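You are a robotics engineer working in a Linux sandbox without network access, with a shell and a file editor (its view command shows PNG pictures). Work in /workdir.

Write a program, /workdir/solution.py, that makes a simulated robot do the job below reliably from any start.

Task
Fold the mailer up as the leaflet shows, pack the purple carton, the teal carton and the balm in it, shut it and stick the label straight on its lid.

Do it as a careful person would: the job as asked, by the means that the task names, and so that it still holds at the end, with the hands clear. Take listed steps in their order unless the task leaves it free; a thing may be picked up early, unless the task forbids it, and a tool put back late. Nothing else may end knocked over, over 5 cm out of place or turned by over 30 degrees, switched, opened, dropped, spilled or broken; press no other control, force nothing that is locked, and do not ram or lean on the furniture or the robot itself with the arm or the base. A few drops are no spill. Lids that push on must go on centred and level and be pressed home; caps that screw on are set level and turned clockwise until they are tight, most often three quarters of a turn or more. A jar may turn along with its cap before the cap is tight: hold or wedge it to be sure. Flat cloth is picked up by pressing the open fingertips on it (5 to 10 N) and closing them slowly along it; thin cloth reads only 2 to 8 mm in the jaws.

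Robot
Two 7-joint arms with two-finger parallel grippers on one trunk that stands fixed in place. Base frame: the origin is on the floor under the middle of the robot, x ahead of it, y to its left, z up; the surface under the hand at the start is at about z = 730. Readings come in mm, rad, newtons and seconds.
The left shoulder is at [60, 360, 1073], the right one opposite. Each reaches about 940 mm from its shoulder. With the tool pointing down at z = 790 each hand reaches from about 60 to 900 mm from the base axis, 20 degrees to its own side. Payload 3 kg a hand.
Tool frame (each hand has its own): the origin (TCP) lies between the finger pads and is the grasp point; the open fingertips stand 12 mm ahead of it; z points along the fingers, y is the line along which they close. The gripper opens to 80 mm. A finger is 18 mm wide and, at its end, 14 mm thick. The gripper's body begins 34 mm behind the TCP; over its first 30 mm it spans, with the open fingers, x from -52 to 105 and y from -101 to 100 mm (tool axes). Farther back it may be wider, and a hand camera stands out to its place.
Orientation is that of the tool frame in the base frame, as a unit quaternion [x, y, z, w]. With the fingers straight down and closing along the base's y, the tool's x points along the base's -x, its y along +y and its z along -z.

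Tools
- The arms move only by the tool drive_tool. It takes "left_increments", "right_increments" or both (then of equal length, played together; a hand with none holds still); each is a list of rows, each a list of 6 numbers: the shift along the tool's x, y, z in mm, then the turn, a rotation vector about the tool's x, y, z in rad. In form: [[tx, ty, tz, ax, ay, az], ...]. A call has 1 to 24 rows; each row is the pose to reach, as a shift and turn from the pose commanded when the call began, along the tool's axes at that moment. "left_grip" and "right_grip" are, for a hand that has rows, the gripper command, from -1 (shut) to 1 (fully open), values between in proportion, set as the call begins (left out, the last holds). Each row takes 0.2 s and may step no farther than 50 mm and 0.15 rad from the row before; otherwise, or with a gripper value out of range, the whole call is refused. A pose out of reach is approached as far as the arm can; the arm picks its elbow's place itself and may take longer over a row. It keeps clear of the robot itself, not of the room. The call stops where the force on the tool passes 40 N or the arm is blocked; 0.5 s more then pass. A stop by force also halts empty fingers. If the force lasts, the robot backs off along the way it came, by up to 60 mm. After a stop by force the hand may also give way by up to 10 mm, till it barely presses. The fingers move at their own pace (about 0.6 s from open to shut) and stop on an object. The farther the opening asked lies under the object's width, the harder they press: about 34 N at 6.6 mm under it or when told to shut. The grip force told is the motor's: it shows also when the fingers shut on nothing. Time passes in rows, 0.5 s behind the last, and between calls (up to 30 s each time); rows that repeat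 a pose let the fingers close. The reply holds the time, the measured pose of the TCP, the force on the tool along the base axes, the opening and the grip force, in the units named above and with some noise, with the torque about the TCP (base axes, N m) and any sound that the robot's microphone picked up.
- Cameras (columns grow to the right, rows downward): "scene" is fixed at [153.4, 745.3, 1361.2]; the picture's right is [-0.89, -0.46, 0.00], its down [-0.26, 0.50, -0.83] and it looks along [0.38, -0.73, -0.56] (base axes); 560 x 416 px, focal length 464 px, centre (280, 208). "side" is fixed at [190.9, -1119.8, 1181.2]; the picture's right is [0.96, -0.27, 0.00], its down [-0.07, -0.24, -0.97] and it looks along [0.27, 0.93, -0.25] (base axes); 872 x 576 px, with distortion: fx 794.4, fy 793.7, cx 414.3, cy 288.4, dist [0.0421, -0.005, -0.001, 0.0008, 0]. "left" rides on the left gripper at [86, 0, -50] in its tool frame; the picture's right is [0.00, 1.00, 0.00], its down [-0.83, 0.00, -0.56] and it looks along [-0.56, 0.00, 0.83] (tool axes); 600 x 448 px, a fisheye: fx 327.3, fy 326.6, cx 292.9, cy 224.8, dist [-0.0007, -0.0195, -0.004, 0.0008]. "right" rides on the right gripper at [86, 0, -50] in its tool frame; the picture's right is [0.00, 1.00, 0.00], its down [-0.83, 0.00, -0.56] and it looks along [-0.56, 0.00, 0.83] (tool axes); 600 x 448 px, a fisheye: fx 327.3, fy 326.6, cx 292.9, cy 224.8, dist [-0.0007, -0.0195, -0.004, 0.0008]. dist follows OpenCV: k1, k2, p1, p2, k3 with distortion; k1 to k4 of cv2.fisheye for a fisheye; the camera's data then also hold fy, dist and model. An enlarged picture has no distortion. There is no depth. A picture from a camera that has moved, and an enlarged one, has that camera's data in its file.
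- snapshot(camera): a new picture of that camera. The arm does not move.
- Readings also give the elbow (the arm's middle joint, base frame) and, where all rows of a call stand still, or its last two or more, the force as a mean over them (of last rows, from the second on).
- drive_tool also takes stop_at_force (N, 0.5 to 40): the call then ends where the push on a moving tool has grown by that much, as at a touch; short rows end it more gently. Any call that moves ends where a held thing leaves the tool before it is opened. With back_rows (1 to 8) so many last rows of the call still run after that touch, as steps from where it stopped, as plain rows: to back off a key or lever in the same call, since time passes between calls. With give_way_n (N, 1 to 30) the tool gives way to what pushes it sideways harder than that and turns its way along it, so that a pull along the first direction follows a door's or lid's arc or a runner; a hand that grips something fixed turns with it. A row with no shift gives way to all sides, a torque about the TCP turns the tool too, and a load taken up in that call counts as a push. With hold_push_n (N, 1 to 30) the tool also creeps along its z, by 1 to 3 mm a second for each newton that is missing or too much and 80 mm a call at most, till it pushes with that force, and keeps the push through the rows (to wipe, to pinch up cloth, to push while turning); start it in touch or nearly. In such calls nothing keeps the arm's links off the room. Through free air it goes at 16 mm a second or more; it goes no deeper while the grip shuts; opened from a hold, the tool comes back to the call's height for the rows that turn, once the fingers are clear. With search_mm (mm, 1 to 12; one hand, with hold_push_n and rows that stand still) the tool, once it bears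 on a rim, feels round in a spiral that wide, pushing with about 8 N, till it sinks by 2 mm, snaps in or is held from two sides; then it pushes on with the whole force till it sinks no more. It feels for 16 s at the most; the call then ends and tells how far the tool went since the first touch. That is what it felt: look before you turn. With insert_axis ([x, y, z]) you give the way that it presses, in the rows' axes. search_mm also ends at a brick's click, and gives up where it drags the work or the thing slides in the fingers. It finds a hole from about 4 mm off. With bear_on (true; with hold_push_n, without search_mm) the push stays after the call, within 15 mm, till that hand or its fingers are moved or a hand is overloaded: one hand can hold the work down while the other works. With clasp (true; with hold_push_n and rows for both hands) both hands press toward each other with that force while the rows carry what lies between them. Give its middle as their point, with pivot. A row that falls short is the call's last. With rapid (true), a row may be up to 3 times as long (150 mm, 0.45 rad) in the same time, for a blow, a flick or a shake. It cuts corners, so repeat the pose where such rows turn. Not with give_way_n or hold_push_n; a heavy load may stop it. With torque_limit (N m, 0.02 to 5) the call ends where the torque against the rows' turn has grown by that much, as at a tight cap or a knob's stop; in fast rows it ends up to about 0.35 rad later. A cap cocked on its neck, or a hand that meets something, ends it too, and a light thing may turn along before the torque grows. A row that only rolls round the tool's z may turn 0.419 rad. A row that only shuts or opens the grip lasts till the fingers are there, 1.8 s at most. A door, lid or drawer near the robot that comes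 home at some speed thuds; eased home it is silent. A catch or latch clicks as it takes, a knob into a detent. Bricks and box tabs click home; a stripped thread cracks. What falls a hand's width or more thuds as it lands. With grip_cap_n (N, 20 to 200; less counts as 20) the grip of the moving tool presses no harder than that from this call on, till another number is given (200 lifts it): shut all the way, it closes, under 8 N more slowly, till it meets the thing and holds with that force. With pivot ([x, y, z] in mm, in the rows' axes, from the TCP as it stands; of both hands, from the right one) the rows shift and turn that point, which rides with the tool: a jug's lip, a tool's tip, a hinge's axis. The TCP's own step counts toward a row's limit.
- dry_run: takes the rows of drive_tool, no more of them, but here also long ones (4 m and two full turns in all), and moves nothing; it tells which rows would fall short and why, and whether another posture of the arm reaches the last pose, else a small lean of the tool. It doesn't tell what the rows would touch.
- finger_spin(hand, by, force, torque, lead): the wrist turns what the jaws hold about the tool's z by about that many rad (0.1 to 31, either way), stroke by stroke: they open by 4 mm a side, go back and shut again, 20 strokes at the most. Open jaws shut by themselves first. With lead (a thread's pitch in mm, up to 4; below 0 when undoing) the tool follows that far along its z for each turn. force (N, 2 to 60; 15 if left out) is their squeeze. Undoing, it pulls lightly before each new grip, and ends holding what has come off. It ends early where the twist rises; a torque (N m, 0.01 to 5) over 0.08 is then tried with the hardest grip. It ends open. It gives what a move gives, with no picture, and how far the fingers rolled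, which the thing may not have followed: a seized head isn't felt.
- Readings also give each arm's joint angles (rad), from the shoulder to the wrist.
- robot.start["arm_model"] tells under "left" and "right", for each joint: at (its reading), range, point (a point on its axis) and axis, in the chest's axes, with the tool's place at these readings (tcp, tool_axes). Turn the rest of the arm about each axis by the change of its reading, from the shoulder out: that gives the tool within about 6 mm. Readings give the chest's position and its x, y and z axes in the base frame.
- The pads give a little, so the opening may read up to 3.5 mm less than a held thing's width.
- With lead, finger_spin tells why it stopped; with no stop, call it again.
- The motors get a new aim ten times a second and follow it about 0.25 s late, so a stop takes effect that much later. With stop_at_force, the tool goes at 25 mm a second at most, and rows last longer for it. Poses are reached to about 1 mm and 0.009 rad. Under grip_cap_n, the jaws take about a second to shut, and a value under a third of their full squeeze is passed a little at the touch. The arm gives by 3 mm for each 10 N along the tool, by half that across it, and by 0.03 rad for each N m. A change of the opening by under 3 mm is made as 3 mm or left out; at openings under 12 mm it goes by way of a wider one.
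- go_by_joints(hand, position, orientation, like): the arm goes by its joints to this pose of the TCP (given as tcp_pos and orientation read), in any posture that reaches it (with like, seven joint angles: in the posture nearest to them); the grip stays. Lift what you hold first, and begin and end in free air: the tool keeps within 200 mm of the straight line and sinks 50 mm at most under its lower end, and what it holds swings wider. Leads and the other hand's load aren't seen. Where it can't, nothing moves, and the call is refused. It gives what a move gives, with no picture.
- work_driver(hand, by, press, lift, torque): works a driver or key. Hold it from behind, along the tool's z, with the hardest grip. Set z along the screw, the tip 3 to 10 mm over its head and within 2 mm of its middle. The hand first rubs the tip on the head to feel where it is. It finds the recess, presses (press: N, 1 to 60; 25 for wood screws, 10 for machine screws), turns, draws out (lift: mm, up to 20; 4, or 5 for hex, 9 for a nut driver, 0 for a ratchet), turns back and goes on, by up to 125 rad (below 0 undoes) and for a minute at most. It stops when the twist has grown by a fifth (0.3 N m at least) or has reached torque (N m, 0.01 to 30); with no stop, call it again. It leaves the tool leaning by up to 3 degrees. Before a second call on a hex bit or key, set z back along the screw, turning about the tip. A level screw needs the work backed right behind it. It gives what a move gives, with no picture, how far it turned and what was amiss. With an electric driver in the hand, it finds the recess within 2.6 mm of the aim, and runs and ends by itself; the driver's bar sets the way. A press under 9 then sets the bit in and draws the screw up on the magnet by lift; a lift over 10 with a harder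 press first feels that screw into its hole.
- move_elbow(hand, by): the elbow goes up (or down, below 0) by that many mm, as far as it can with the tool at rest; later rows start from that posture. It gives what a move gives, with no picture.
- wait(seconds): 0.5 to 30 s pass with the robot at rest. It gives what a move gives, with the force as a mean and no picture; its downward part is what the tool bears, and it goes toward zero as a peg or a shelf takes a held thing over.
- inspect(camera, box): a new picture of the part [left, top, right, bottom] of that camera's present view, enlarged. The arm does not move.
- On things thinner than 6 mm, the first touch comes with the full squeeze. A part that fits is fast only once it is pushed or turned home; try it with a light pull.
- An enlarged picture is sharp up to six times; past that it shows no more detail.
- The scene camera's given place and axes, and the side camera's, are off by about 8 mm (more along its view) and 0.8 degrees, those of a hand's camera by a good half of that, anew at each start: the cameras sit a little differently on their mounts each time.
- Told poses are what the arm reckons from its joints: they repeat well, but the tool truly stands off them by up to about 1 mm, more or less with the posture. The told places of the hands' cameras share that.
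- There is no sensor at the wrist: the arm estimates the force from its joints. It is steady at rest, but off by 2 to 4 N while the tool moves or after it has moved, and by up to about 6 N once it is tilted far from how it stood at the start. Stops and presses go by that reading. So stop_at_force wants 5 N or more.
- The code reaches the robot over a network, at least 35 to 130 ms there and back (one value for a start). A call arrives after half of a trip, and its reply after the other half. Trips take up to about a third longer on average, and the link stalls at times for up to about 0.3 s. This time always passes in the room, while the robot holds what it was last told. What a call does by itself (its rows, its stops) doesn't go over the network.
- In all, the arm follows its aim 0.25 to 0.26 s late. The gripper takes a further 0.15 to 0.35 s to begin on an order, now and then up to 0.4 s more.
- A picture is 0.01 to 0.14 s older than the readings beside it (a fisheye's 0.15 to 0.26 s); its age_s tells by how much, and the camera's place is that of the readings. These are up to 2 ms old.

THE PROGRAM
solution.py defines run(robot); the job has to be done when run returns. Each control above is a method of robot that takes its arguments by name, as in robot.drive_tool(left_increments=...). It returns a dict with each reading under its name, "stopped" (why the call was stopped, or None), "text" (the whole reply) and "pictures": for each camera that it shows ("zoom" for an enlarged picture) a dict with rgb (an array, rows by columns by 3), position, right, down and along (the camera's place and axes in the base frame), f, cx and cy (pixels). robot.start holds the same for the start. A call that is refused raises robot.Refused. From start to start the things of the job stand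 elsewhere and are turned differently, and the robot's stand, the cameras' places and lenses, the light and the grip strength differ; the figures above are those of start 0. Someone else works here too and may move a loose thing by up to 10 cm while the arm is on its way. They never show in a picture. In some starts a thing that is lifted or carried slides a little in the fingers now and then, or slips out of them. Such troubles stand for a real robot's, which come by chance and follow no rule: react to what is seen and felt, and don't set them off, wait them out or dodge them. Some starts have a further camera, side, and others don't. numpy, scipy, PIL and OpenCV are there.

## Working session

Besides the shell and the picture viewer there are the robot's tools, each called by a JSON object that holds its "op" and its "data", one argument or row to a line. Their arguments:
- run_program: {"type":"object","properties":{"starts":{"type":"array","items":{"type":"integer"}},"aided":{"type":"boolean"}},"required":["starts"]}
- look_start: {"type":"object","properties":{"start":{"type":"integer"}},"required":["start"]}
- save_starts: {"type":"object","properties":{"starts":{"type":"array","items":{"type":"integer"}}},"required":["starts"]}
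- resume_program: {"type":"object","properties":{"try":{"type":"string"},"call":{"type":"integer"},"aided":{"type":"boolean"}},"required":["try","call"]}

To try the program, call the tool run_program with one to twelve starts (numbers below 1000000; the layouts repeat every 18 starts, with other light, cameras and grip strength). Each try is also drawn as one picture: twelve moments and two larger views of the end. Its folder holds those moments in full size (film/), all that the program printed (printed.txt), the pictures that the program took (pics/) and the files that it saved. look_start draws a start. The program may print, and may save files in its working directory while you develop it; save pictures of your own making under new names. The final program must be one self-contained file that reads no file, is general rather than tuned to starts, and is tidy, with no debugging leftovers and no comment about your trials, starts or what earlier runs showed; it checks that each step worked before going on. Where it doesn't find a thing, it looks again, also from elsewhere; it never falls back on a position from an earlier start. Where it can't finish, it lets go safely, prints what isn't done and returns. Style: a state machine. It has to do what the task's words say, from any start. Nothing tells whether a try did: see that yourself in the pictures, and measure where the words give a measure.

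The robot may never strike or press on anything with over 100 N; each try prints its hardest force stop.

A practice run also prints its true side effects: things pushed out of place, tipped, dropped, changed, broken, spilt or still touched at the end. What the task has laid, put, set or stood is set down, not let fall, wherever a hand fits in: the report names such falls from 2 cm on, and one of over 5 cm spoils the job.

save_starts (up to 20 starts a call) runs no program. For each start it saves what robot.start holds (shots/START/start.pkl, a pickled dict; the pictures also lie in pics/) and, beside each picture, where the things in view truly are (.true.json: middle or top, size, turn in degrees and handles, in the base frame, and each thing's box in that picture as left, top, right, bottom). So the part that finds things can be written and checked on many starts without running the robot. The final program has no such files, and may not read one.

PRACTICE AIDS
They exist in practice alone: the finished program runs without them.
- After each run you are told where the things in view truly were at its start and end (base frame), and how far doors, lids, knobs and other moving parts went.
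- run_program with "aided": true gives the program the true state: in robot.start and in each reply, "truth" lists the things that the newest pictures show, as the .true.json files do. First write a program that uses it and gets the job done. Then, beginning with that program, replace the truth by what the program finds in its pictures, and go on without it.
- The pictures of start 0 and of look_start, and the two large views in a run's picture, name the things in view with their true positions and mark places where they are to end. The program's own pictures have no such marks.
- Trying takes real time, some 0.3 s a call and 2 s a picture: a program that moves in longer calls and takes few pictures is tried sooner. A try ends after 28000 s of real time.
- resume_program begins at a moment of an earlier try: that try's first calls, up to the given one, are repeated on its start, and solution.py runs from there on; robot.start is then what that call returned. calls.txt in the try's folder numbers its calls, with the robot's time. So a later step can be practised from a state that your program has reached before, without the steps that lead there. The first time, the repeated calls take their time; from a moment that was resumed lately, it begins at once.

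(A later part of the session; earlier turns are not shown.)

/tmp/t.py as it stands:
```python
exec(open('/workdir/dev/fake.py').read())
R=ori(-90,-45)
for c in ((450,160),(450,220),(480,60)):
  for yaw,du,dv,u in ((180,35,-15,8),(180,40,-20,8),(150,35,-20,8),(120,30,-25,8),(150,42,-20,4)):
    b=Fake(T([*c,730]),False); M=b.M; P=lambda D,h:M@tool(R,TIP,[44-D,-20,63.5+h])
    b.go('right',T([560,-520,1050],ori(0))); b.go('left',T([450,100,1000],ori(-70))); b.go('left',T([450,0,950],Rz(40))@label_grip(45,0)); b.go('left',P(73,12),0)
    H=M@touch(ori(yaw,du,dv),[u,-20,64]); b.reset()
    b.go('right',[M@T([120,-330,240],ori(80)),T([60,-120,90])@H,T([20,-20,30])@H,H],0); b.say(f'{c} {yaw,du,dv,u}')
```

```bash
cd /workdir && cat src/a_geometry.py src/b_card.py
```

```text
"""Folds a cardboard mailer, packs three goods in it, shuts it and labels its lid.

Lengths are in mm and angles in degrees. The mailer's frame lies on the table under the middle
of its base: u points from the front wall to the lid, v to the left and z up.
"""
import math
import re
from collections import Counter

import cv2
import numpy as np
from scipy.spatial.transform import Rotation

# ---------------------------------------------------------------------------------- geometry

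TABLE = 730.0
LEFT, RIGHT = 1, -1
HAND = {LEFT: "left", RIGHT: "right"}
TIP = np.array([0.0, 0.0, 12.0])  # middle of the fingertips in the tool frame
FINGER = 13.2  # thickness of a fingertip
inv = np.linalg.inv


def sin(a):
    return math.sin(math.radians(a))


def cos(a):
    return math.cos(math.radians(a))


def wrap(a):
    return (a + 180) % 360 - 180


def heading(a):
    return np.array([cos(a), sin(a)])


def spin(axis, a):
    """Rotation matrix of a degrees about a unit axis."""
    return cv2.Rodrigues(math.radians(a) * np.array(axis, float))[0]


def frame(place=(0, 0, 0), turn=None):
    pose = np.eye(4)
    pose[:3, 3] = place
    if turn is not None:
        pose[:3, :3] = turn
    return pose


def on_table(x, y, yaw, z=TABLE):
    return frame([x, y, z], spin((0, 0, 1), yaw))


def put(turn, point, place):
    """The pose with this orientation that has its own `point` at `place`."""
    return frame(np.asarray(place, float) - turn @ np.asarray(point, float), turn)


def about(axis, point, a):
    return put(spin(axis, a), point, point)


def up(pose, z):
    return frame([0, 0, z]) @ pose


def drawn_back(pose, distance):
    return pose @ frame([0, 0, -distance])


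def downward(yaw, lean_u=0.0, lean_v=0.0):
    """Fingers down; at yaw 0 they close along v. The wrist leans toward +u and +v."""
    return spin((0, 1, 0), lean_u) @ spin((1, 0, 0), -lean_v) @ spin((0, 0, 1), yaw) @ np.diag([-1.0, 1, -1])


def twist(pose):
    """The yaw of a hand, within the range that the wrists can turn through."""
    return (math.degrees(math.atan2(-pose[0, 1], pose[1, 1])) + 135) % 360 - 135


def moved(pose, points):
    return np.asarray(points, float) @ pose[:3, :3].T + pose[:3, 3]


def rotvec(turn):
    return Rotation.from_matrix(turn).as_rotvec()


def apart(a, b):
    """Distance and angle (rad) between two poses."""
    return np.linalg.norm(a[:3, 3] - b[:3, 3]), np.linalg.norm(rotvec(a[:3, :3].T @ b[:3, :3]))


def between(a, b, t):
    turn = cv2.Rodrigues(rotvec(a[:3, :3].T @ b[:3, :3]) * t)[0]
    return frame(a[:3, 3] + (b[:3, 3] - a[:3, 3]) * t, a[:3, :3] @ turn)


def rectangle(u0, u1, v0, v1):
    return [(u0, v0), (u1, v0), (u1, v1), (u0, v1)]


def along_outline(polygon, step):
    """Points along a polygon's sides, and the outward normal at each."""
    polygon = np.array(polygon, float)
    if cv2.contourArea(polygon.astype(np.float32), oriented=True) < 0:
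        polygon = polygon[::-1]
    points, normals = [], []
    for a, b in zip(polygon, np.roll(polygon, -1, 0)):
        length = np.linalg.norm(b - a)
        n = max(1, round(length / step))
        points += [a + (b - a) * (i + 0.5) / n for i in range(n)]
        normals += [np.array([b[1] - a[1], a[0] - b[0]]) / length] * n
    return np.array(points), np.array(normals)


def inside_outline(polygon, step, margin=0.0):
    """A grid of points that lie at least `margin` inside a polygon."""
    polygon = np.array(polygon, np.float32)
    low, high = polygon.min(0), polygon.max(0)
    axes = [np.linspace(a, b, 2 * max(1, round((b - a) / step)) + 1)[1::2] for a, b in zip(low, high)]
    return np.array([(u, v) for u in axes[0] for v in axes[1]
                     if cv2.pointPolygonTest(polygon, (float(u), float(v)), True) >= margin]).reshape(-1, 2)


def at_height(points, z):
    return np.column_stack([points, np.full(len(points), float(z))])


# ------------------------------------------------------------------------- the mailer's model

CARD = 3.0  # thickness of the board
HALF_DEPTH, HALF_WIDTH = 61.5, 98.4  # the base's hinges
EAR_HINGE, WING_HINGE, LID_HINGE, TUCK_HINGE = 95.0, 87.0, 124.0, 244.0
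FRONT, BACK = -1, 1
WALL = {FRONT: "front", BACK: "back"}


class Panel:
    """A stiff piece of the blank, drawn flat, with the crease that joins it to its parent."""

    def __init__(self, parent, hinge, axis, outline):
        self.parent, self.outline = parent, outline
        self.hinge, self.axis = np.array([*hinge, CARD / 2]), np.array([*axis, 0.0])
        self.rim, self.outward = along_outline(outline, 7)
        self.face = inside_outline(outline, 16, 3)


def cut_panels():
    notch = [(-124, 11), (-116.5, 7.5), (-113.5, 0), (-116.5, -7.5), (-124, -11)]
    tuck_side = [(244, 82.5), (278, 82), (287, 80), (294, 74.5), (298.5, 67.5), (300.5, 59)]
    ear = [(64, 95), (122, 95), (119.5, 126.5), (106.5, 151.3), (67.5, 151.3), (64, 148)]
    wing = [(126, 87), (131, 101), (142, 115), (158, 129), (177.5, 140), (219, 140), (236.5, 87)]
    inner = [(59, 168), (56.5, 227.5), (42.5, 227.5), (41.5, 230), (22.5, 230), (21.5, 227.5)]
    panels = {
        "base": Panel(None, (0, 0), (0, 0), rectangle(-HALF_DEPTH, HALF_DEPTH, -HALF_WIDTH, HALF_WIDTH)),
        "front": Panel("base", (-HALF_DEPTH, 0), (0, 1), rectangle(-124, -HALF_DEPTH, -95, 95) + notch),
        "back": Panel("base", (HALF_DEPTH, 0), (0, -1), rectangle(HALF_DEPTH, LID_HINGE, -95, 95)),
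        "lid": Panel("back", (LID_HINGE, 0), (0, -1), rectangle(LID_HINGE, TUCK_HINGE, -87, 87)),
        "tuck": Panel("lid", (TUCK_HINGE, 0), (0, -1), tuck_side + [(u, -v) for u, v in tuck_side[::-1]]),
    }
    for s in (LEFT, RIGHT):
        def flap(parent, hinge, outline):
            return Panel(parent, (0, s * hinge), (s, 0), [(u, s * v) for u, v in outline])

        for end in (FRONT, BACK):
            panels["ear", s, end] = flap(WALL[end], EAR_HINGE, [(end * u, v) for u, v in ear])
        panels["wing", s] = flap("lid", WING_HINGE, wing)
        panels["outer", s] = flap("base", HALF_WIDTH, rectangle(-63, 63, HALF_WIDTH, 161))
        panels["top", s] = flap(("outer", s), 161, rectangle(-60, 60, 161, 168))
        panels["inner", s] = flap(("top", s), 168, inner + [(-u, v) for u, v in inner[::-1]])
    return panels


PANELS = cut_panels()


def lineage(name):
    """A panel and those it hangs on, without the base."""
    return [] if name == "base" else [name] + lineage(PANELS[name].parent)


class Mailer:
    """Where the mailer lies and how far each crease is folded."""

    def __init__(self, x, y, yaw, angles=None):
        self.place = np.array([x, y, yaw], float)
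        self.angles = {name: 0.0 for name in PANELS if name != "base"} | (angles or {})

    def copy(self, place=None, angles=None):
        return Mailer(*(self.place if place is None else place), self.angles | (angles or {}))

    @property
    def pose(self):
        return on_table(*self.place)

    def frames(self):
        frames = {"base": self.pose}
        for name, panel in PANELS.items():
            if panel.parent:
                frames[name] = frames[panel.parent] @ about(panel.axis, panel.hinge, self.angles[name])
        return frames

    def surface(self):
        frames = self.frames()
        return np.vstack([moved(frames[name], at_height(p.face, CARD / 2)) for name, p in PANELS.items()])

    def rims(self):
        frames = self.frames()
        return np.vstack([moved(frames[name], at_height(p.rim, CARD / 2)) for name, p in PANELS.items()])
```

```bash
cd /workdir && cat src/c_vision.py
```

```text
# ------------------------------------------------------------------------------------- seeing

PINK, GREEN = 0.05, -0.05  # limits of (R - G) / (R + G) for the board and for the mat
TRAY = 6.0  # thickness of the tray that the goods stand on
LABEL, LABEL_HEIGHT = (90.0, 60.0), 75.0
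FEEDER = rectangle(-50, 100, -62, 62)  # in the label's frame, whose x runs from the free end inward


def hand_boxes(width):
    """Boxes (x0, x1, y0, y1, z0, z1) in the tool frame that make up a hand."""
    boxes = [(-21, 21, -98, 98, -46, -34), (-31, 31, -102, 102, -100, -46)]
    for s in (1, -1):
        for half, thick, z0, z1 in ((9, FINGER, -5.5, 12), (10.5, 18, -14, -5.5), (10.5, 25, -34, -14)):
            boxes.append((-half, half, *sorted((s * width / 2, s * (width / 2 + thick))), z0, z1))
    return boxes


def box_edges(box, n=6):
    corners = np.array([(x, y, z) for x in box[:2] for y in box[2:4] for z in box[4:]], float)
    return np.vstack([np.linspace(corners[i], corners[i | bit], n)
                      for i in range(8) for bit in (1, 2, 4) if not i & bit])


def read(image, pixels, outside=0):
    """Bilinear samples of an image at an array of (column, row) pairs."""
    flat = pixels.reshape(-1, 2).astype(np.float32)
    rows = max(1, -(-len(flat) // 4096))
    grid = np.resize(flat, (rows, -(-len(flat) // rows) or 1, 2))
    values = cv2.remap(image, grid, None, cv2.INTER_LINEAR, borderValue=outside)
    return values.reshape(-1, *image.shape[2:])[:len(flat)].reshape(pixels.shape[:-1] + image.shape[2:])


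class View:
    """One picture of a hand's fisheye camera. `mounts` holds each camera's offset on its hand."""

    def __init__(self, picture, side, hands, mounts):
        self.side, self.mounts = side, mounts
        self.told = frame(picture["position"], np.column_stack([picture[k] for k in ("right", "down", "along")]))
        self.scale = np.array([picture["f"], picture.get("fy", picture["f"])])
        self.centre, self.lens = np.array([picture["cx"], picture["cy"]]), np.array(picture["dist"], float)
        self.rgb = cv2.GaussianBlur(np.asarray(picture["rgb"], np.float32), (0, 0), 0.6)
        red, green = self.rgb[..., 0], self.rgb[..., 1]
        self.redness = red - green
        self.chroma = self.redness / (red + green + 20)
        self.clear = self.unhidden(hands)
        mat = self.rgb[(self.chroma < GREEN) & (self.clear > 0)]
        self.tone = np.log((self.rgb + 5) / (np.median(mat if len(mat) > 500 else self.rgb[self.clear > 0], 0) + 5))

    @property
    def camera(self):
        offset = self.mounts[self.side]
        return self.told @ frame(offset[:3], cv2.Rodrigues(np.radians(offset[3:]))[0])

    def project(self, points):
        local = moved(inv(self.camera), points)
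        radius = np.hypot(local[..., 0], local[..., 1]) + 1e-9
        angle = np.minimum(np.arctan2(radius, local[..., 2]), 1.45)
        bent = angle * np.polyval([*self.lens[::-1], 1], angle ** 2)
        return local[..., :2] * (bent / radius)[..., None] * self.scale + self.centre

    def unhidden(self, hands):
        """1 where the picture shows the room, 0 on the hands and outside the lens's circle."""
        rows, columns = np.indices(self.chroma.shape)
        clear = (np.hypot(columns - self.centre[0], rows - self.centre[1]) < self.scale[0] * 0.98).astype(np.uint8)
        for side, (pose, width) in hands.items():
            boxes = hand_boxes(width) + [(-52, 105, -22, 22, -85, -42), (-50, 50, -50, 50, -290, -100)] * (side != self.side)
            for box in boxes:
                points = moved(pose, box_edges(box))
                points = points[moved(inv(self.camera), points)[:, 2] > 15]
                if len(points) > 2:
                    cv2.fillConvexPoly(clear, cv2.convexHull(self.project(points).astype(np.int32)), 0)
        return cv2.erode(clear, np.ones((13, 13), np.uint8), borderValue=0).astype(np.float32)

    def sees(self, pixels):
        return read(self.clear, pixels) > 0.99

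    def silhouette(self, mailer):
        mask = np.zeros(self.chroma.shape, np.uint8)
        for name, pose in mailer.frames().items():
            corners = np.array(PANELS[name].outline, float)
            ring = np.linspace(corners, np.roll(corners, -1, 0), 8, endpoint=False, axis=1).reshape(-1, 2)
            for z in (0, CARD):
                cv2.fillPoly(mask, [np.round(self.project(moved(pose, at_height(ring, z))) * 8).astype(np.int32)], 1, shift=3)
        return mask.astype(np.float32)

    def gradient(self, points, normals):
        """How many pixels each point's image moves along its normal for a mm along x, y and z."""
        here = self.project(points)
        return np.stack([((self.project(points + 0.1 * axis) - here) * normals).sum(1) / 0.1 for axis in np.eye(3)], 1)

    def image_normals(self, points, outward, tangents):
        pixels = self.project(points)
        along = self.project(points + tangents) - pixels
        normals = along[:, ::-1] * (1, -1) / (np.linalg.norm(along, axis=1, keepdims=True) + 1e-9)
        return pixels, normals * np.sign(((self.project(points + outward) - pixels) * normals).sum(1))[:, None]


def steepest_fall(image, pixels, normals, reach, allowed=None):
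    """Offset along each normal at which an image falls most steeply, and that fall per pixel."""
    steps = np.arange(-reach - 1, reach + 1.25, 0.5)
    profile = read(image, pixels[:, None] + steps[:, None] * normals[:, None])
    fall = profile[:, :-2] - profile[:, 2:]
    inner = fall[:, 1:-1]
    peaks = (inner >= fall[:, :-2]) & (inner >= fall[:, 2:])
    steps = steps[2:-2]
    if allowed:
        peaks &= allowed(pixels[:, None] + steps[:, None] * normals[:, None], normals[:, None])
    best = (inner * peaks * (1 - 0.3 * np.abs(steps) / reach)).argmax(1)
    rows = np.arange(len(best))
    a, b, c = (fall[rows, best + k] for k in range(3))
    return steps[best] + np.clip(0.25 * (a - c) / np.minimum(a - 2 * b + c, -1e-6), -0.25, 0.25), b * peaks[rows, best]


def open_rim(view, mailer):
    """The points of the mailer's rim that stand against the room: panels, places, image normals."""
    eye, frames = view.camera[:3, 3], mailer.frames()
    names, points, outward, tangents = [], [], [], []
    for name, panel in PANELS.items():
        pose = frames[name]
        near_face = CARD if (eye - pose[:3, 3]) @ pose[:3, 2] > CARD / 2 else 0.0
        names += [name] * len(panel.rim)
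        points.append(moved(pose, at_height(panel.rim, near_face)))
        outward.append(panel.outward @ pose[:3, :2].T)
        tangents.append(np.cross(outward[-1], pose[:3, 2]))
    points = np.vstack(points)
    pixels, normals = view.image_normals(points, np.vstack(outward), np.vstack(tangents))
    mask = view.silhouette(mailer)
    outside = np.maximum(read(mask, pixels + 4 * normals), read(mask, pixels + 7 * normals))
    index = np.flatnonzero(view.sees(pixels) & (read(mask, pixels - 3 * normals) > 0.9) & (outside < 0.1))
    return [names[i] for i in index], points[index], normals[index]


def rim_matches(view, mailer, reach):
    """The open rim, how far from each point the picture has the board's edge, and whether it has one."""
    names, points, normals = open_rim(view, mailer)

    def board_against_room(at, normal):
        inner, outer = read(view.chroma, at - 3 * normal), read(view.chroma, at + 4 * normal)
        return (inner > PINK) & (outer < np.minimum(PINK, inner - 0.08)) & view.sees(at)

    offset, fall = steepest_fall(view.redness, view.project(points), normals, reach, board_against_room)
    return names, points, normals, offset, fall > 2


class Fit:
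    """The mailer fitted to the outlines in some views.

    `slack` gives, for each crease that is fitted too, how far off its guess may be. With
    `calibrate` the cameras' places on their hands are fitted along with it.
    """

    def __init__(self, views, guess, slack=None, calibrate=False, reaches=(14, 10, 7, 5, 3, 3, 2)):
        self.mailer, self.views, slack = guess.copy(), views, slack or {}
        creases, sides = list(slack), [LEFT, RIGHT] * calibrate
        spread = np.array([15, 15, 6, *slack.values()] + [4, 4, 4, 0.5, 0.5, 0.5] * len(sides), float)
        drift = np.concatenate([np.zeros(3 + len(creases)), *(views[0].mounts[s] for s in sides)])
        for reach in reaches:
            rows, offsets = self.linearise(reach, creases, sides)
            change = np.zeros(len(spread))
            for scale in (reach, reach / 2, reach / 3, reach / 4):
                weights = 0.3 / (1 + ((offsets - rows @ change) / max(scale, 0.7)) ** 2) ** 2 / max(1, reach / 3) ** 2
                normal = rows.T @ (rows * weights[:, None]) + np.diag(spread ** -2)
                change = np.linalg.solve(normal, rows.T @ (weights * offsets) - drift / spread ** 2)
            drift += change
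            self.mailer.place += change[:3]
            for name, delta in zip(creases, change[3:]):
                self.mailer.angles[name] += delta
            for s, delta in zip(sides, change[3 + len(creases):].reshape(-1, 6)):
                views[0].mounts[s] += delta
        deviation = np.sqrt(np.diag(inv(normal)))
        self.doubt = max(deviation[0], deviation[1], 2 * deviation[2])
        self.crease_doubt = dict(zip(creases, deviation[3:]))
        self.count()

    def linearise(self, reach, creases, sides):
        frames, rows, offsets = self.mailer.frames(), [], []
        for view in self.views:
            names, points, normals, offset, found = rim_matches(view, self.mailer, reach)
            pull = view.gradient(points, normals)

            def turning(axis, centre):
                return np.radians((np.cross(axis, points - centre) * pull).sum(1))

            columns = [pull[:, 0], pull[:, 1], turning((0, 0, 1), frames["base"][:3, 3])]
            for crease in creases:
                carried = {name for name in PANELS if crease in lineage(name)}
                pose, panel = frames[crease], PANELS[crease]
                columns.append(turning(pose[:3, :3] @ panel.axis, moved(pose, panel.hinge)) * [n in carried for n in names])
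            camera = view.camera
            for s in sides:
                own = float(s == view.side)
                columns += [-own * pull @ axis for axis in camera[:3, :3].T]
                columns += [-own * turning(axis, camera[:3, 3]) for axis in camera[:3, :3].T]
            rows.append(np.column_stack(columns)[found])
            offsets.append(offset[found])
        return np.vstack(rows), np.concatenate(offsets)

    def count(self):
        """For each panel, how many rim points should show and how many do."""
        self.expected, self.matched = dict.fromkeys(PANELS, 0), dict.fromkeys(PANELS, 0)
        for view in self.views:
            names, _, _, _, found = rim_matches(view, self.mailer, 2)
            for name, hit in zip(names, found):
                self.expected[name] += 1
                self.matched[name] += int(hit)
        self.share = sum(self.matched.values()) / max(1, sum(self.expected.values()))


def best_folds(views, mailer, choices):
    """Takes from each list of possible crease angles the one whose shape covers the pink best."""
    pinks = [np.where(view.chroma > PINK, 1, -1) * view.clear for view in views]

    def cover(angles):
        surprise = sum(abs(angle - mailer.angles[name]) for name, angle in angles.items())
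        shape = mailer.copy(angles=angles)
        return sum((view.silhouette(shape) * pink).sum() for view, pink in zip(views, pinks)) - 2 * surprise

    for choice in choices:
        mailer = mailer.copy(angles=max(choice, key=cover))
    return mailer


def search_mailer(views, mailer, span=132, turn=40):
    """A rough new place for a mailer that has been moved."""
    shifts = np.array([(x, y, 0) for x in range(-span, span + 1, 11) for y in range(-span, span + 1, 11)])
    best = (-np.inf,)
    for yaw in range(-turn, turn + 1, 5):
        turned, scores = mailer.copy(mailer.place + (0, 0, yaw)), 0
        for view in views:
            _, points, normals = open_rim(view, turned)
            pull = view.gradient(points, normals)[::2]
            outward = 9 * pull / np.linalg.norm(pull, axis=1, keepdims=True)
            pink = np.where(view.chroma > PINK, 1, -1).astype(np.float32) * view.clear
            inner, outer = (read(pink, view.project(points[::2] + k * outward + shifts[:, None])) for k in (-1, 1))
            scores = scores + (inner - outer).sum(1) / max(1, len(pull))
        best = max(best, (scores.max(), *(turned.place + shifts[scores.argmax()])))
    return mailer.copy(best[1:])


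class Plan:
    """A grid over the table; rows run along x and columns along y."""

    def __init__(self, x0, x1, y0, y1, cell):
        self.origin, self.cell = np.array([x0, y0], float), cell
        self.points = np.stack(np.meshgrid(np.arange(x0, x1, cell), np.arange(y0, y1, cell), indexing="ij"), -1)
        self.shape = self.points.shape[:2]

    def index(self, points):
        return (np.asarray(points)[..., :2] - self.origin) / self.cell

    def level(self, z):
        return np.dstack([self.points, np.full(self.shape, z)])

    def paint(self, polygons):
        mask = np.zeros(self.shape, np.uint8)
        for polygon in polygons:
            cv2.fillPoly(mask, [np.round(self.index(polygon)[:, ::-1] * 8).astype(np.int32)], 1, shift=3)
        return mask

    def tally(self, views, z, feature):
        """The sum of a feature over the views that see each cell at height z, and their number."""
        total, seen = np.zeros(self.shape, np.float32), np.zeros(self.shape, np.float32)
        for view in views:
            pixels = view.project(self.level(z))
            visible = view.sees(pixels)
            total += read(feature(view).astype(np.float32), pixels) * visible
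            seen += visible
        return total, seen

    def from_above(self, views, z, feature):
        total, seen = self.tally(views, z, feature)
        return total / np.maximum(seen, 1)

    def stamp(self, polygons, yaw):
        """Polygons turned by yaw, as a kernel with their origin in its middle."""
        reach = self.cell * (max(np.linalg.norm(p, axis=1).max() for p in polygons) // self.cell + 2)
        around = Plan(-reach, reach + 1, -reach, reach + 1, self.cell)
        return around.paint([np.array(p) @ spin((0, 0, 1), yaw)[:2, :2].T for p in polygons]).astype(np.float32)

    def sweep(self, image, kernel, outside=0):
        """The sum of an image under a kernel, for the kernel's middle on each cell."""
        return cv2.filter2D(image - outside, -1, kernel, borderType=cv2.BORDER_CONSTANT) + outside * kernel.sum()

    def best_place(self, image, parts, score, yaws):
        """Score and (x, y, yaw) of the best place for a pattern; `score` gets each part's mean."""
        best = (-np.inf,)
        for yaw in yaws:
            kernels = [self.stamp(part, yaw) for part in parts]
            scores = score(*(self.sweep(image, k / k.sum()) for k in kernels))
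            cell = np.unravel_index(scores.argmax(), self.shape)
            best = max(best, (scores[cell], *self.points[cell], yaw))
        return best[0], np.array(best[1:], float)


def find_blank(views):
    """A rough place of the flat blank, by sliding its shape over the pink seen from above."""
    plan = Plan(100, 1000, -400, 750, 5)
    pink = plan.from_above(views, TABLE + CARD, lambda view: np.where(view.chroma > PINK, 1, -1))
    shape = [panel.outline for panel in PANELS.values()]
    wider = [np.array(p) + 20 * heading(a) for p in shape for a in range(0, 360, 45)]
    _, place = plan.best_place(pink, [shape, wider], lambda card, both: card - 0.66 * both, range(-180, 180, 4))
    return Mailer(*place)


def fit_rectangle(views, guess, size, z, reach=6, turns=np.arange(-6, 6.5, 1.0)):
    """Fits a level rectangle to colour edges. Gives (x, y, yaw) and the mean step at its sides."""
    place, cell = np.array(guess, float), 0.5
    shifts = np.arange(-reach, reach + cell, cell)
    best = (-1.0, place)
    for yaw in place[2] + turns:
        pose, total, shift = on_table(*place[:2], yaw, z), 0.0, np.zeros(3)
        for axis in (0, 1):
            run = np.linspace(-0.4, 0.4, 25) * size[1 - axis]
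            steps, seen = np.zeros(len(shifts)), 0
            for sign in (1, -1):
                points = np.zeros((2, len(shifts), len(run), 3))
                points[..., axis] = (sign * size[axis] / 2 + shifts + [[-1.2], [1.2]])[..., None]
                points[..., 1 - axis] = run
                for view in views:
                    pixels = view.project(moved(pose, points))
                    if view.sees(pixels).mean() > 0.9:
                        before, after = read(view.tone, pixels).mean(2)
                        steps += np.sqrt(np.linalg.norm(before - after, axis=1))
                        seen += 1
            shift[axis] = shifts[steps.argmax()]
            total += steps.max() / max(seen, 1) * size[1 - axis] / sum(size)
        if total > best[0]:
            best = (total, np.array([*moved(pose, shift)[:2], yaw]))
    return best[1], best[0] ** 2


class Good:
    """One of the things to pack: its size, its place across the box and its colour's likeness."""

    def __init__(self, name, size, berth, likeness):
        self.name, self.size, self.berth, self.likeness = name, size, berth, likeness
        self.place, self.lifted = None, False

    def hue(self, view):
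        red, green, blue = np.moveaxis(view.tone, 2, 0)
        return np.clip(self.likeness(red - green, blue - green), 0, 1)

    def colour(self, view):
        return self.hue(view) * np.clip((view.tone.max(2) + 0.1) / 0.5, 0, 1)

    def outlines(self):
        half = np.array(self.size[:2]) / 2
        return [[rectangle(-u, u, -v, v)] for u, v in (half, half + 12)]

    def find(self, views, plan, mailer):
        """Looks for its top within a plan, beside the mailer; tells whether it is there."""
        top = TABLE + TRAY + self.size[2]
        colour = plan.from_above(views, top, self.colour)
        colour *= 1 - plan.paint([moved(mailer.pose, at_height(rectangle(-70, 70, -100, 100), 0))])
        self.score, place = plan.best_place(colour, self.outlines(), np.subtract, range(-90, 90, 6))
        if self.score < 0.17:
            return False
        around = place[:2] + along_outline(self.outlines()[1][0], 5)[0] @ spin((0, 0, 1), place[2])[:2, :2].T
        if np.mean(read(views[-1].chroma, views[-1].project(at_height(around, TABLE))) < GREEN) > 0.6:
            top -= TRAY
        for reach in (7, 3):
            place, _ = fit_rectangle(views, place, self.size[:2], top, reach)
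        self.place, self.top = place, top
        return True

    def lies_in(self, views, mailer):
        """Whether its colour shows within the box."""
        spots = inside_outline(rectangle(-55, 55, -85, 85), 2)
        spots = moved(mailer.pose, at_height(spots, CARD + self.size[2]))
        self.score = max(read(self.hue(view), view.project(spots)).sum() * 4 for view in views) / np.prod(self.size[:2])
        return self.score > 0.35


def make_goods():
    """The goods in packing order. Colours are logs of red / green and blue / green, against the mat's."""
    return [
        Good("purple carton", (74, 27, 27), -43, lambda r, b: np.minimum(r - 0.15, 1.5 * b - 0.5 * r - 0.05) / 0.25),
        Good("teal carton", (74, 27, 27), 0, lambda r, b: np.minimum.reduce(
            [(0.2 - r) / 0.12, (b - 0.02) / 0.04, (0.3 - b) / 0.1])),
        Good("balm", (70, 26, 22), 43, lambda r, b: np.minimum((r - 0.1) / 0.15, (-b - 0.5 * r - 0.02) / 0.35)),
    ]


def find_label(views, plan):
    """(x, y, yaw) of the white label on its dark feeder, or None."""
    z = TABLE + LABEL_HEIGHT
    light = plan.from_above(views, z, lambda view: np.clip(view.tone[..., 1] - 0.1, -0.6, 0.7))
    parts = [[rectangle(-42, 42, -27, 27)], [rectangle(-5, 45, 34, 54)], [rectangle(-5, 45, -54, -34)],
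             [rectangle(49, 90, -50, 50)]]
    for _ in range(4):
        _, rough = plan.best_place(light, parts, lambda paper, *dark: paper - np.maximum.reduce(dark),
                                   range(-180, 180, 6))
        place, contrast = fit_rectangle(views, rough, LABEL, z, 9, np.arange(-10, 10.5))
        if contrast > 0.35:
            return fit_rectangle(views, place, LABEL, z, 3, np.arange(-2, 2.1, 0.25))[0]
        light[np.linalg.norm(plan.points - rough[:2], axis=2) < 50] = 0
    return None


def find_table_edge(views):
    """x of the table's front edge: the fall from light to dark just before the mat begins."""
    plan = Plan(160, 700, -100, 450, 2)
    green, _ = plan.tally(views, TABLE, lambda view: (view.chroma < GREEN) & (view.tone.mean(2) > -0.7))
    solid = cv2.erode((green > 1.5).astype(np.uint8), np.ones((9, 9), np.uint8), borderValue=0)
    columns = np.flatnonzero(solid.any(0))
    if len(columns) < 30:
        return None
    mat = np.percentile(plan.points[solid.argmax(0)[columns], 0, 0], 20) - 8
    points = np.array([(mat - 16, y, TABLE) for y in range(-100, 450, 10)])
    edges = []
    for view in views:
        if view.camera[0, 3] > mat:
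            pixels, normals = view.image_normals(points, np.array([-1, 0, 0]), np.array([0, 1, 0]))
            offset, fall = steepest_fall(view.rgb.mean(2), pixels, normals, 10)
            found = (fall > 8) & view.sees(pixels) & (np.abs(read(view.chroma, pixels)) < 0.12)
            edges += list((points[:, 0] + offset / view.gradient(points, normals)[:, 0])[found])
    return float(np.median(edges)) if len(edges) > 8 else None
```

```bash
cd /workdir && cat dev/build.py dev/tail.py dev/t.py dev/log.sh dev/ed.py; ls dev; ls runs | tail -12
```

```text
"build.py final | [stop=state] [resume=TRY:N] [state=...] [extra=file]"
import sys,glob
a=dict(x.split('=',1) for x in sys.argv[1:] if '=' in x); F=sorted(glob.glob('/workdir/src/*.py')); parts=[open(f).read() for f in F]; src=''.join(parts)
if 'final' not in sys.argv:
    j0=sum(p.count('\n') for p in parts[:-1]); tup=lambda k:eval('('+a[k]+',)') if k in a else None
    res='/workdir/runs/%s/state_%s.pkl'%tuple(a['resume'].split(':')) if 'resume' in a else None
    src+=f"\nJOB0,JOB1={j0},{src.count(chr(10))}\nSTOP={tup('stop')!r}\nSTATE={tup('state')!r}\nRESUME={res!r}\n"+open('/workdir/dev/tail.py').read()
    if 'extra' in a: src+=open(a['extra']).read()
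open('/workdir/solution.py','w').write(src); compile(src,'s','exec')


# ================= practice harness
import pickle,time,inspect,traceback
np.set_printoptions(suppress=True,linewidth=220,formatter={'float_kind':lambda x:'%.1f'%x})
_T0=time.time()
def print(*a): open('log.txt','a').write(' '.join(str(x) for x in a)+'\n')
def detail(*a): open('moves.txt','a').write(' '.join(str(x) for x in a)+'\n')
TN={'front':'front wall','back':'back wall','lid':'lid','tuck':'tuck flap'}; SH={'front':'F','back':'B','lid':'L','tuck':'T'}
for _s in HAND:
    for _e in WALL: TN['ear',_s,_e]=f'{HAND[_s]} {WALL[_e]} ear'; SH['ear',_s,_e]=HAND[_s][0]+WALL[_e][0]+'e'
    for _k,_n in(('wing','lid wing'),('outer','outer wall'),('top','wall top'),('inner','inner wall')): TN[_k,_s]=f'{HAND[_s]} {_n}'; SH[_k,_s]=HAND[_s][0]+_k[0]
KNOWN=['t','chest position','chest axes']+[h+x for h in HAND.values() for x in ('_tcp_pos','_orientation','_ft_force','_wrist_torque','_gripper_width','_gripper_force','_joint angles','_elbow'," joints allow a turn about the tool's z of")]
class Spy:
    def __init__(s,r,n): s.r=r; s.start=r.start; s.Refused=r.Refused; s.n=n; s.tr={}; s.when={}; s.t=r.start['t']; s.job=None; s.pics=[]
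    def __getattr__(s,k):
        def f(**a):
            r=getattr(s.r,k)(**a); s.n+=1; s.t=r.get('t',s.t)
            if k in('snapshot','inspect'):
                for t in r.get('truth',[]): s.tr[t['name']]=t; s.when[t['name']]=s.n
            elif s.job:
                fr=[x for x in inspect.stack(0) if x.lineno>JOB0 and x.lineno<JOB1 and x.function not in('hover','<lambda>','pinch','step','run')]
                I=inv(s.job.mailer.pose) if s.job.mailer else np.eye(4); o=''
                for h in HAND:
                    if HAND[h]+'_increments' in a or a.get('hand')==HAND[h]:
                        P=frame(r[HAND[h]+'_tcp_pos'],Rotation.from_quat(r[HAND[h]+'_orientation']).as_matrix())
                        o+=f" {HAND[h][0].upper()}{np.round(moved(I@P,TIP)).astype(int)} F{np.round(I[:3,:3]@r[HAND[h]+'_ft_force']).astype(int)} w{r[HAND[h]+'_gripper_width']:.1f}"; q=r[HAND[h]+'_joint angles']
                        if max(abs(q[0]),abs(q[2]))>1.5: o+=f' q{q}'
                txt=[l[:160] for l in r['text'].split('\n') if l.split(':')[0] not in KNOWN and 'stops so far' not in l and 'ruth' not in l and 'mean force' not in l and l.strip()]
                detail(s.n,'%.0f'%s.t,fr[0].function if fr else '',fr[0].lineno-JOB0 if fr else 0,re.sub(r'\s+',' ',o).replace('[ ','['),*txt)
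                if txt and k!='wait' and(r['stopped'] or 'heard' in r['text'] or 'reach' in r['text']): print('   !',s.n,fr[0].function if fr else '',fr[0].lineno-JOB0 if fr else 0,*txt)
            return r
        return f
class Dev(Job):
    KEEP=('mounts','unsure')
    def save(s,state):
        d=dict(state=state,n=s.robot.n,mounts=s.mounts,unsure=s.unsure,aim=s.arms.aim,arms=(s.arms.aimed_width,s.arms.carrying),goods=[{k:v for k,v in g.__dict__.items() if k!='likeness'} for g in s.goods],mailer=s.mailer and (s.mailer.place,s.mailer.angles),room=s.room and {k:v for k,v in s.room.__dict__.items() if k!='plan'},last={k:v for k,v in s.arms.last.items() if k not in('pictures','truth')},
               extra={k:v for k,v in s.__dict__.items() if k not in('robot','arms','mounts','unsure','mailer','room','goods','views','in_hand')})
        pickle.dump(d,open(f'state_{s.robot.n}.pkl','wb'))
    def load(s,d):
        s.mounts=d['mounts']; s.unsure=d['unsure']; s.arms.aim=d['aim']; s.arms.last=d['last']; s.__dict__.update(d.get('extra',{}))
        if 'arms' in d:
            s.arms.aimed_width,s.arms.carrying=d['arms']
            for g,x in zip(s.goods,d['goods']): g.__dict__.update(x)
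        if d['mailer']: s.mailer=Mailer(*d['mailer'][0],d['mailer'][1])
        if d['room']: s.room=Room(0,0); s.room.__dict__.update(d['room'])
    def shot(s):
        for c in('scene','side'):
            try: s.robot.snapshot(camera=c)
            except s.robot.Refused: pass
    def step(s,state):
        if STOP and state[:len(STOP)]==STOP: return None
        s.save(state); print(f'[{s.robot.n} {s.robot.t:.0f}s/{time.time()-_T0:.0f}]',*state)
        try: return Job.step(s,state)
        except Trouble: s.shot(); print('   shot',s.robot.n); raise
    def pictures(s,sides=(LEFT,RIGHT)):
        V=Job.pictures(s,sides); n=s.robot.n
        pickle.dump(dict(sides=sides,hands={k:(s.arms.pose(k),s.arms.width(k)) for k in HAND},mounts=s.mounts,unsure=s.unsure,mailer=s.mailer and (s.mailer.place,s.mailer.angles),truth={k:v for k,v in s.robot.tr.items() if s.robot.when[k]>n-len(sides)}),open(f'look_{n}.pkl','wb'))
        return V
    def report(s,tag,fit):
        tr=s.robot.tr; m=fit.mailer; o=f'   {tag} {s.robot.n} {m.place} s{fit.share:.2f} d{fit.doubt:.1f}'
        if 'mailer' in tr:
            t=tr['mailer']; e=m.place-[*t['centre'][:2],t['yaw']+90]; e[2]=wrap(e[2]); o+=f' err{e}'+(f" TILT{t['tilt']}" if t.get('tilt') else '')
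        for k,a in m.angles.items():
            n='mailer '+TN[k]; t=tr[n]['now'] if n in tr and s.robot.when[n]>s.robot.n-2 else None
            if (abs(a)>3 or abs(t or 0)>3) and (k in s.fresh or t is not None and abs(a-t)>7): o+=f' {SH[k]}={a:.0f}'+(f'/{t:.0f}' if t is not None else '')
        print(re.sub(r'(?<=\S) +',' ',o).replace('[ ','['))
    def locate(s,views):
        s.fresh={k for c in s.unsure for k in c[0]}; fit=Job.locate(s,views); s.report('see',fit); return fit
    def survey(s):
        r=Job.survey(s); tr=s.robot.tr
        print('   edge %.1f'%s.room.edge,'label',s.room.label,'blank',s.mailer.place,tr.get('mailer',{}).get('centre'),tr.get('mailer',{}).get('yaw',0)+90,s.mounts[1],s.mounts[-1]); return r
    def packed(s,g):
        r=Job.packed(s,g); t=s.robot.tr.get(g.name)
        print('   packed',g.name,r,'%.2f'%g.score,t and (moved(inv(s.mailer.pose),t['centre']),t['yaw'],t['tilt'])); return r
    def grasp(s,g):
        t=s.robot.tr.get(g.name)
        if t: detail('   grasp',g.name,'%.2f'%g.score,g.top,g.place-[*t['centre'][:2],t['yaw']],t['centre'])
        return Job.grasp(s,g)
def run(robot):
    d=pickle.load(open(RESUME,'rb')) if RESUME else None
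    spy=Spy(robot,d['n'] if d else 0); job=Dev(spy); spy.job=job
    try:
        if d: job.load(d)
        job.run((STATE or d['state']) if d else ('survey',))
    except Exception: print(traceback.format_exc())
    job.save(None); job.shot(); t=spy.tr.get('label')
    if t and job.mailer and t['centre'][2]<802: print('   label',moved(inv(job.mailer.pose),t['centre']),'turn',wrap(t['yaw']+90-job.mailer.place[2]),t.get('tilt'),t.get('foot_top_z'))
    tw=[[v['centre'] for v in t if 'towel' in v['name']] for t in(robot.start.get('truth',[]),spy.tr.values())]; print('   towel',*tw)
    print(f'END [{spy.n} {spy.t:.0f}s/{time.time()-_T0:.0f}]')
import glob,pickle,sys,time
sys.path.insert(0,'/workdir/dev')
for _f in sorted(glob.glob('/workdir/src/*.py')): exec(compile(open(_f).read(),_f,'exec'))
from mont import mont
np.set_printoptions(suppress=True,linewidth=200,precision=1)
def survey(s,which=range(8)):
    D=pickle.load(open(f'/workdir/data/s{s}.pkl','rb')); mounts={1:np.zeros(6),-1:np.zeros(6)}
    V=[]
    for i in which:
        d=D[i]; side=1 if d['hand']=='left' else -1; o=D[i^1]
        V.append(View(d['pic'],side,{side:(d['pose'],80),-side:(o['pose'],80)},mounts))
    tr={}
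    for d in D: tr.update(d['truth'])
    return V,tr
def draw(view,mailer=None,k=1):
    im=np.clip(view.rgb[:,:,::-1],0,255).astype(np.uint8).copy()
    im[view.clear<.5]//=2
    im[(view.clear<.5),0]+=40
    im=cv2.resize(im,None,fx=k,fy=k,interpolation=cv2.INTER_CUBIC)
    if mailer:
        names,points,normals,offset,found=rim_matches(view,mailer,2)
        for p,f in zip(view.project(points),found):
            cv2.circle(im,tuple(int(x) for x in (p+.5)*k),1,(0,255,0) if f else (255,0,0),-1)
    return im
import json,os
from PIL import Image
def picfiles(run):
    return sorted(glob.glob(f'/workdir/runs/{run}/pics/*.png'),key=lambda f:int(os.path.basename(f).split('_')[0]))
def looks(run): return sorted(int(f.split('_')[-1][:-4]) for f in glob.glob(f'/workdir/runs/{run}/look_*.pkl'))
def picmap(run):
    calls=[int(l.split()[0]) for l in open(f'/workdir/runs/{run}/calls.txt') if 'snapshot' in l or 'inspect' in l]
    F=[f for f in picfiles(run) if not os.path.basename(f).startswith('000')]
    return dict(zip(calls[::-1],F[::-1]))
def loadlook(run,n,mounts=None):
    d=pickle.load(open(f'/workdir/runs/{run}/look_{n}.pkl','rb')); V=[]; P=picmap(run)
    for i,s in enumerate(d['sides']):
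        f=P[n-len(d['sides'])+1+i]; j=json.load(open(f[:-3]+'json')); j['rgb']=np.array(Image.open(f).convert('RGB'))
        V.append(View(j,s,d['hands'],mounts or d['mounts'])); V[-1].file=f
    return V,d
def mailer_of(d): return Mailer(*d['mailer'][0],d['mailer'][1])
#!/bin/bash
# brief log: states folded into one line, with troubles, stops and results
for d in /workdir/runs/$1_start*; do echo "== ${d##*/}"; awk '/^\[/{gsub(/[\[\]]/,""); printf "%s:%s%s ", $1,substr($3,1,9),($4=="1"||$4=="-1"||$4=="0"||$4=="2")?$4:""; n=1; next} /^   see/{next} /heard: click, click$/{printf "cc "; next} /packed.*True/{printf "ok(%s) ", $(NF>0?($3=="carton"?5:4):1); next} /^   shot/{next} {if(n)print ""; n=0; print substr($0,1,190)}' $d/log.txt; done
def sub(path, pairs):
    path='/workdir/src/'+path; s=open(path).read()
    for a,b in pairs:
        assert s.count(a)==1,(path,s.count(a),a[:70])
        s=s.replace(a,b)
    open(path,'w').write(s)
def block(path,start,end,new):
    path='/workdir/src/'+path; s=open(path).read(); assert s.count(start)==1,(s.count(start),start)
    i=s.index(start); j=s.index(end,i+1) if end else len(s); open(path,'w').write(s[:i]+new+s[j:])
arm.py
base.py
build.py
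cam.py
clear.py
ed.py
fake.py
feas.py
l.sh
last.sh
last_exp.py
log.sh
mk.sh
mont.py
off.py
places.py
sim.py
steps.py
stopsearch.py
t.py
tail.py
tops.py
077_start0
077_start14
077_start4
077_start6
078_start0
078_start14
078_start4
078_start6
079_start0
079_start1
079_start11
079_start3
```

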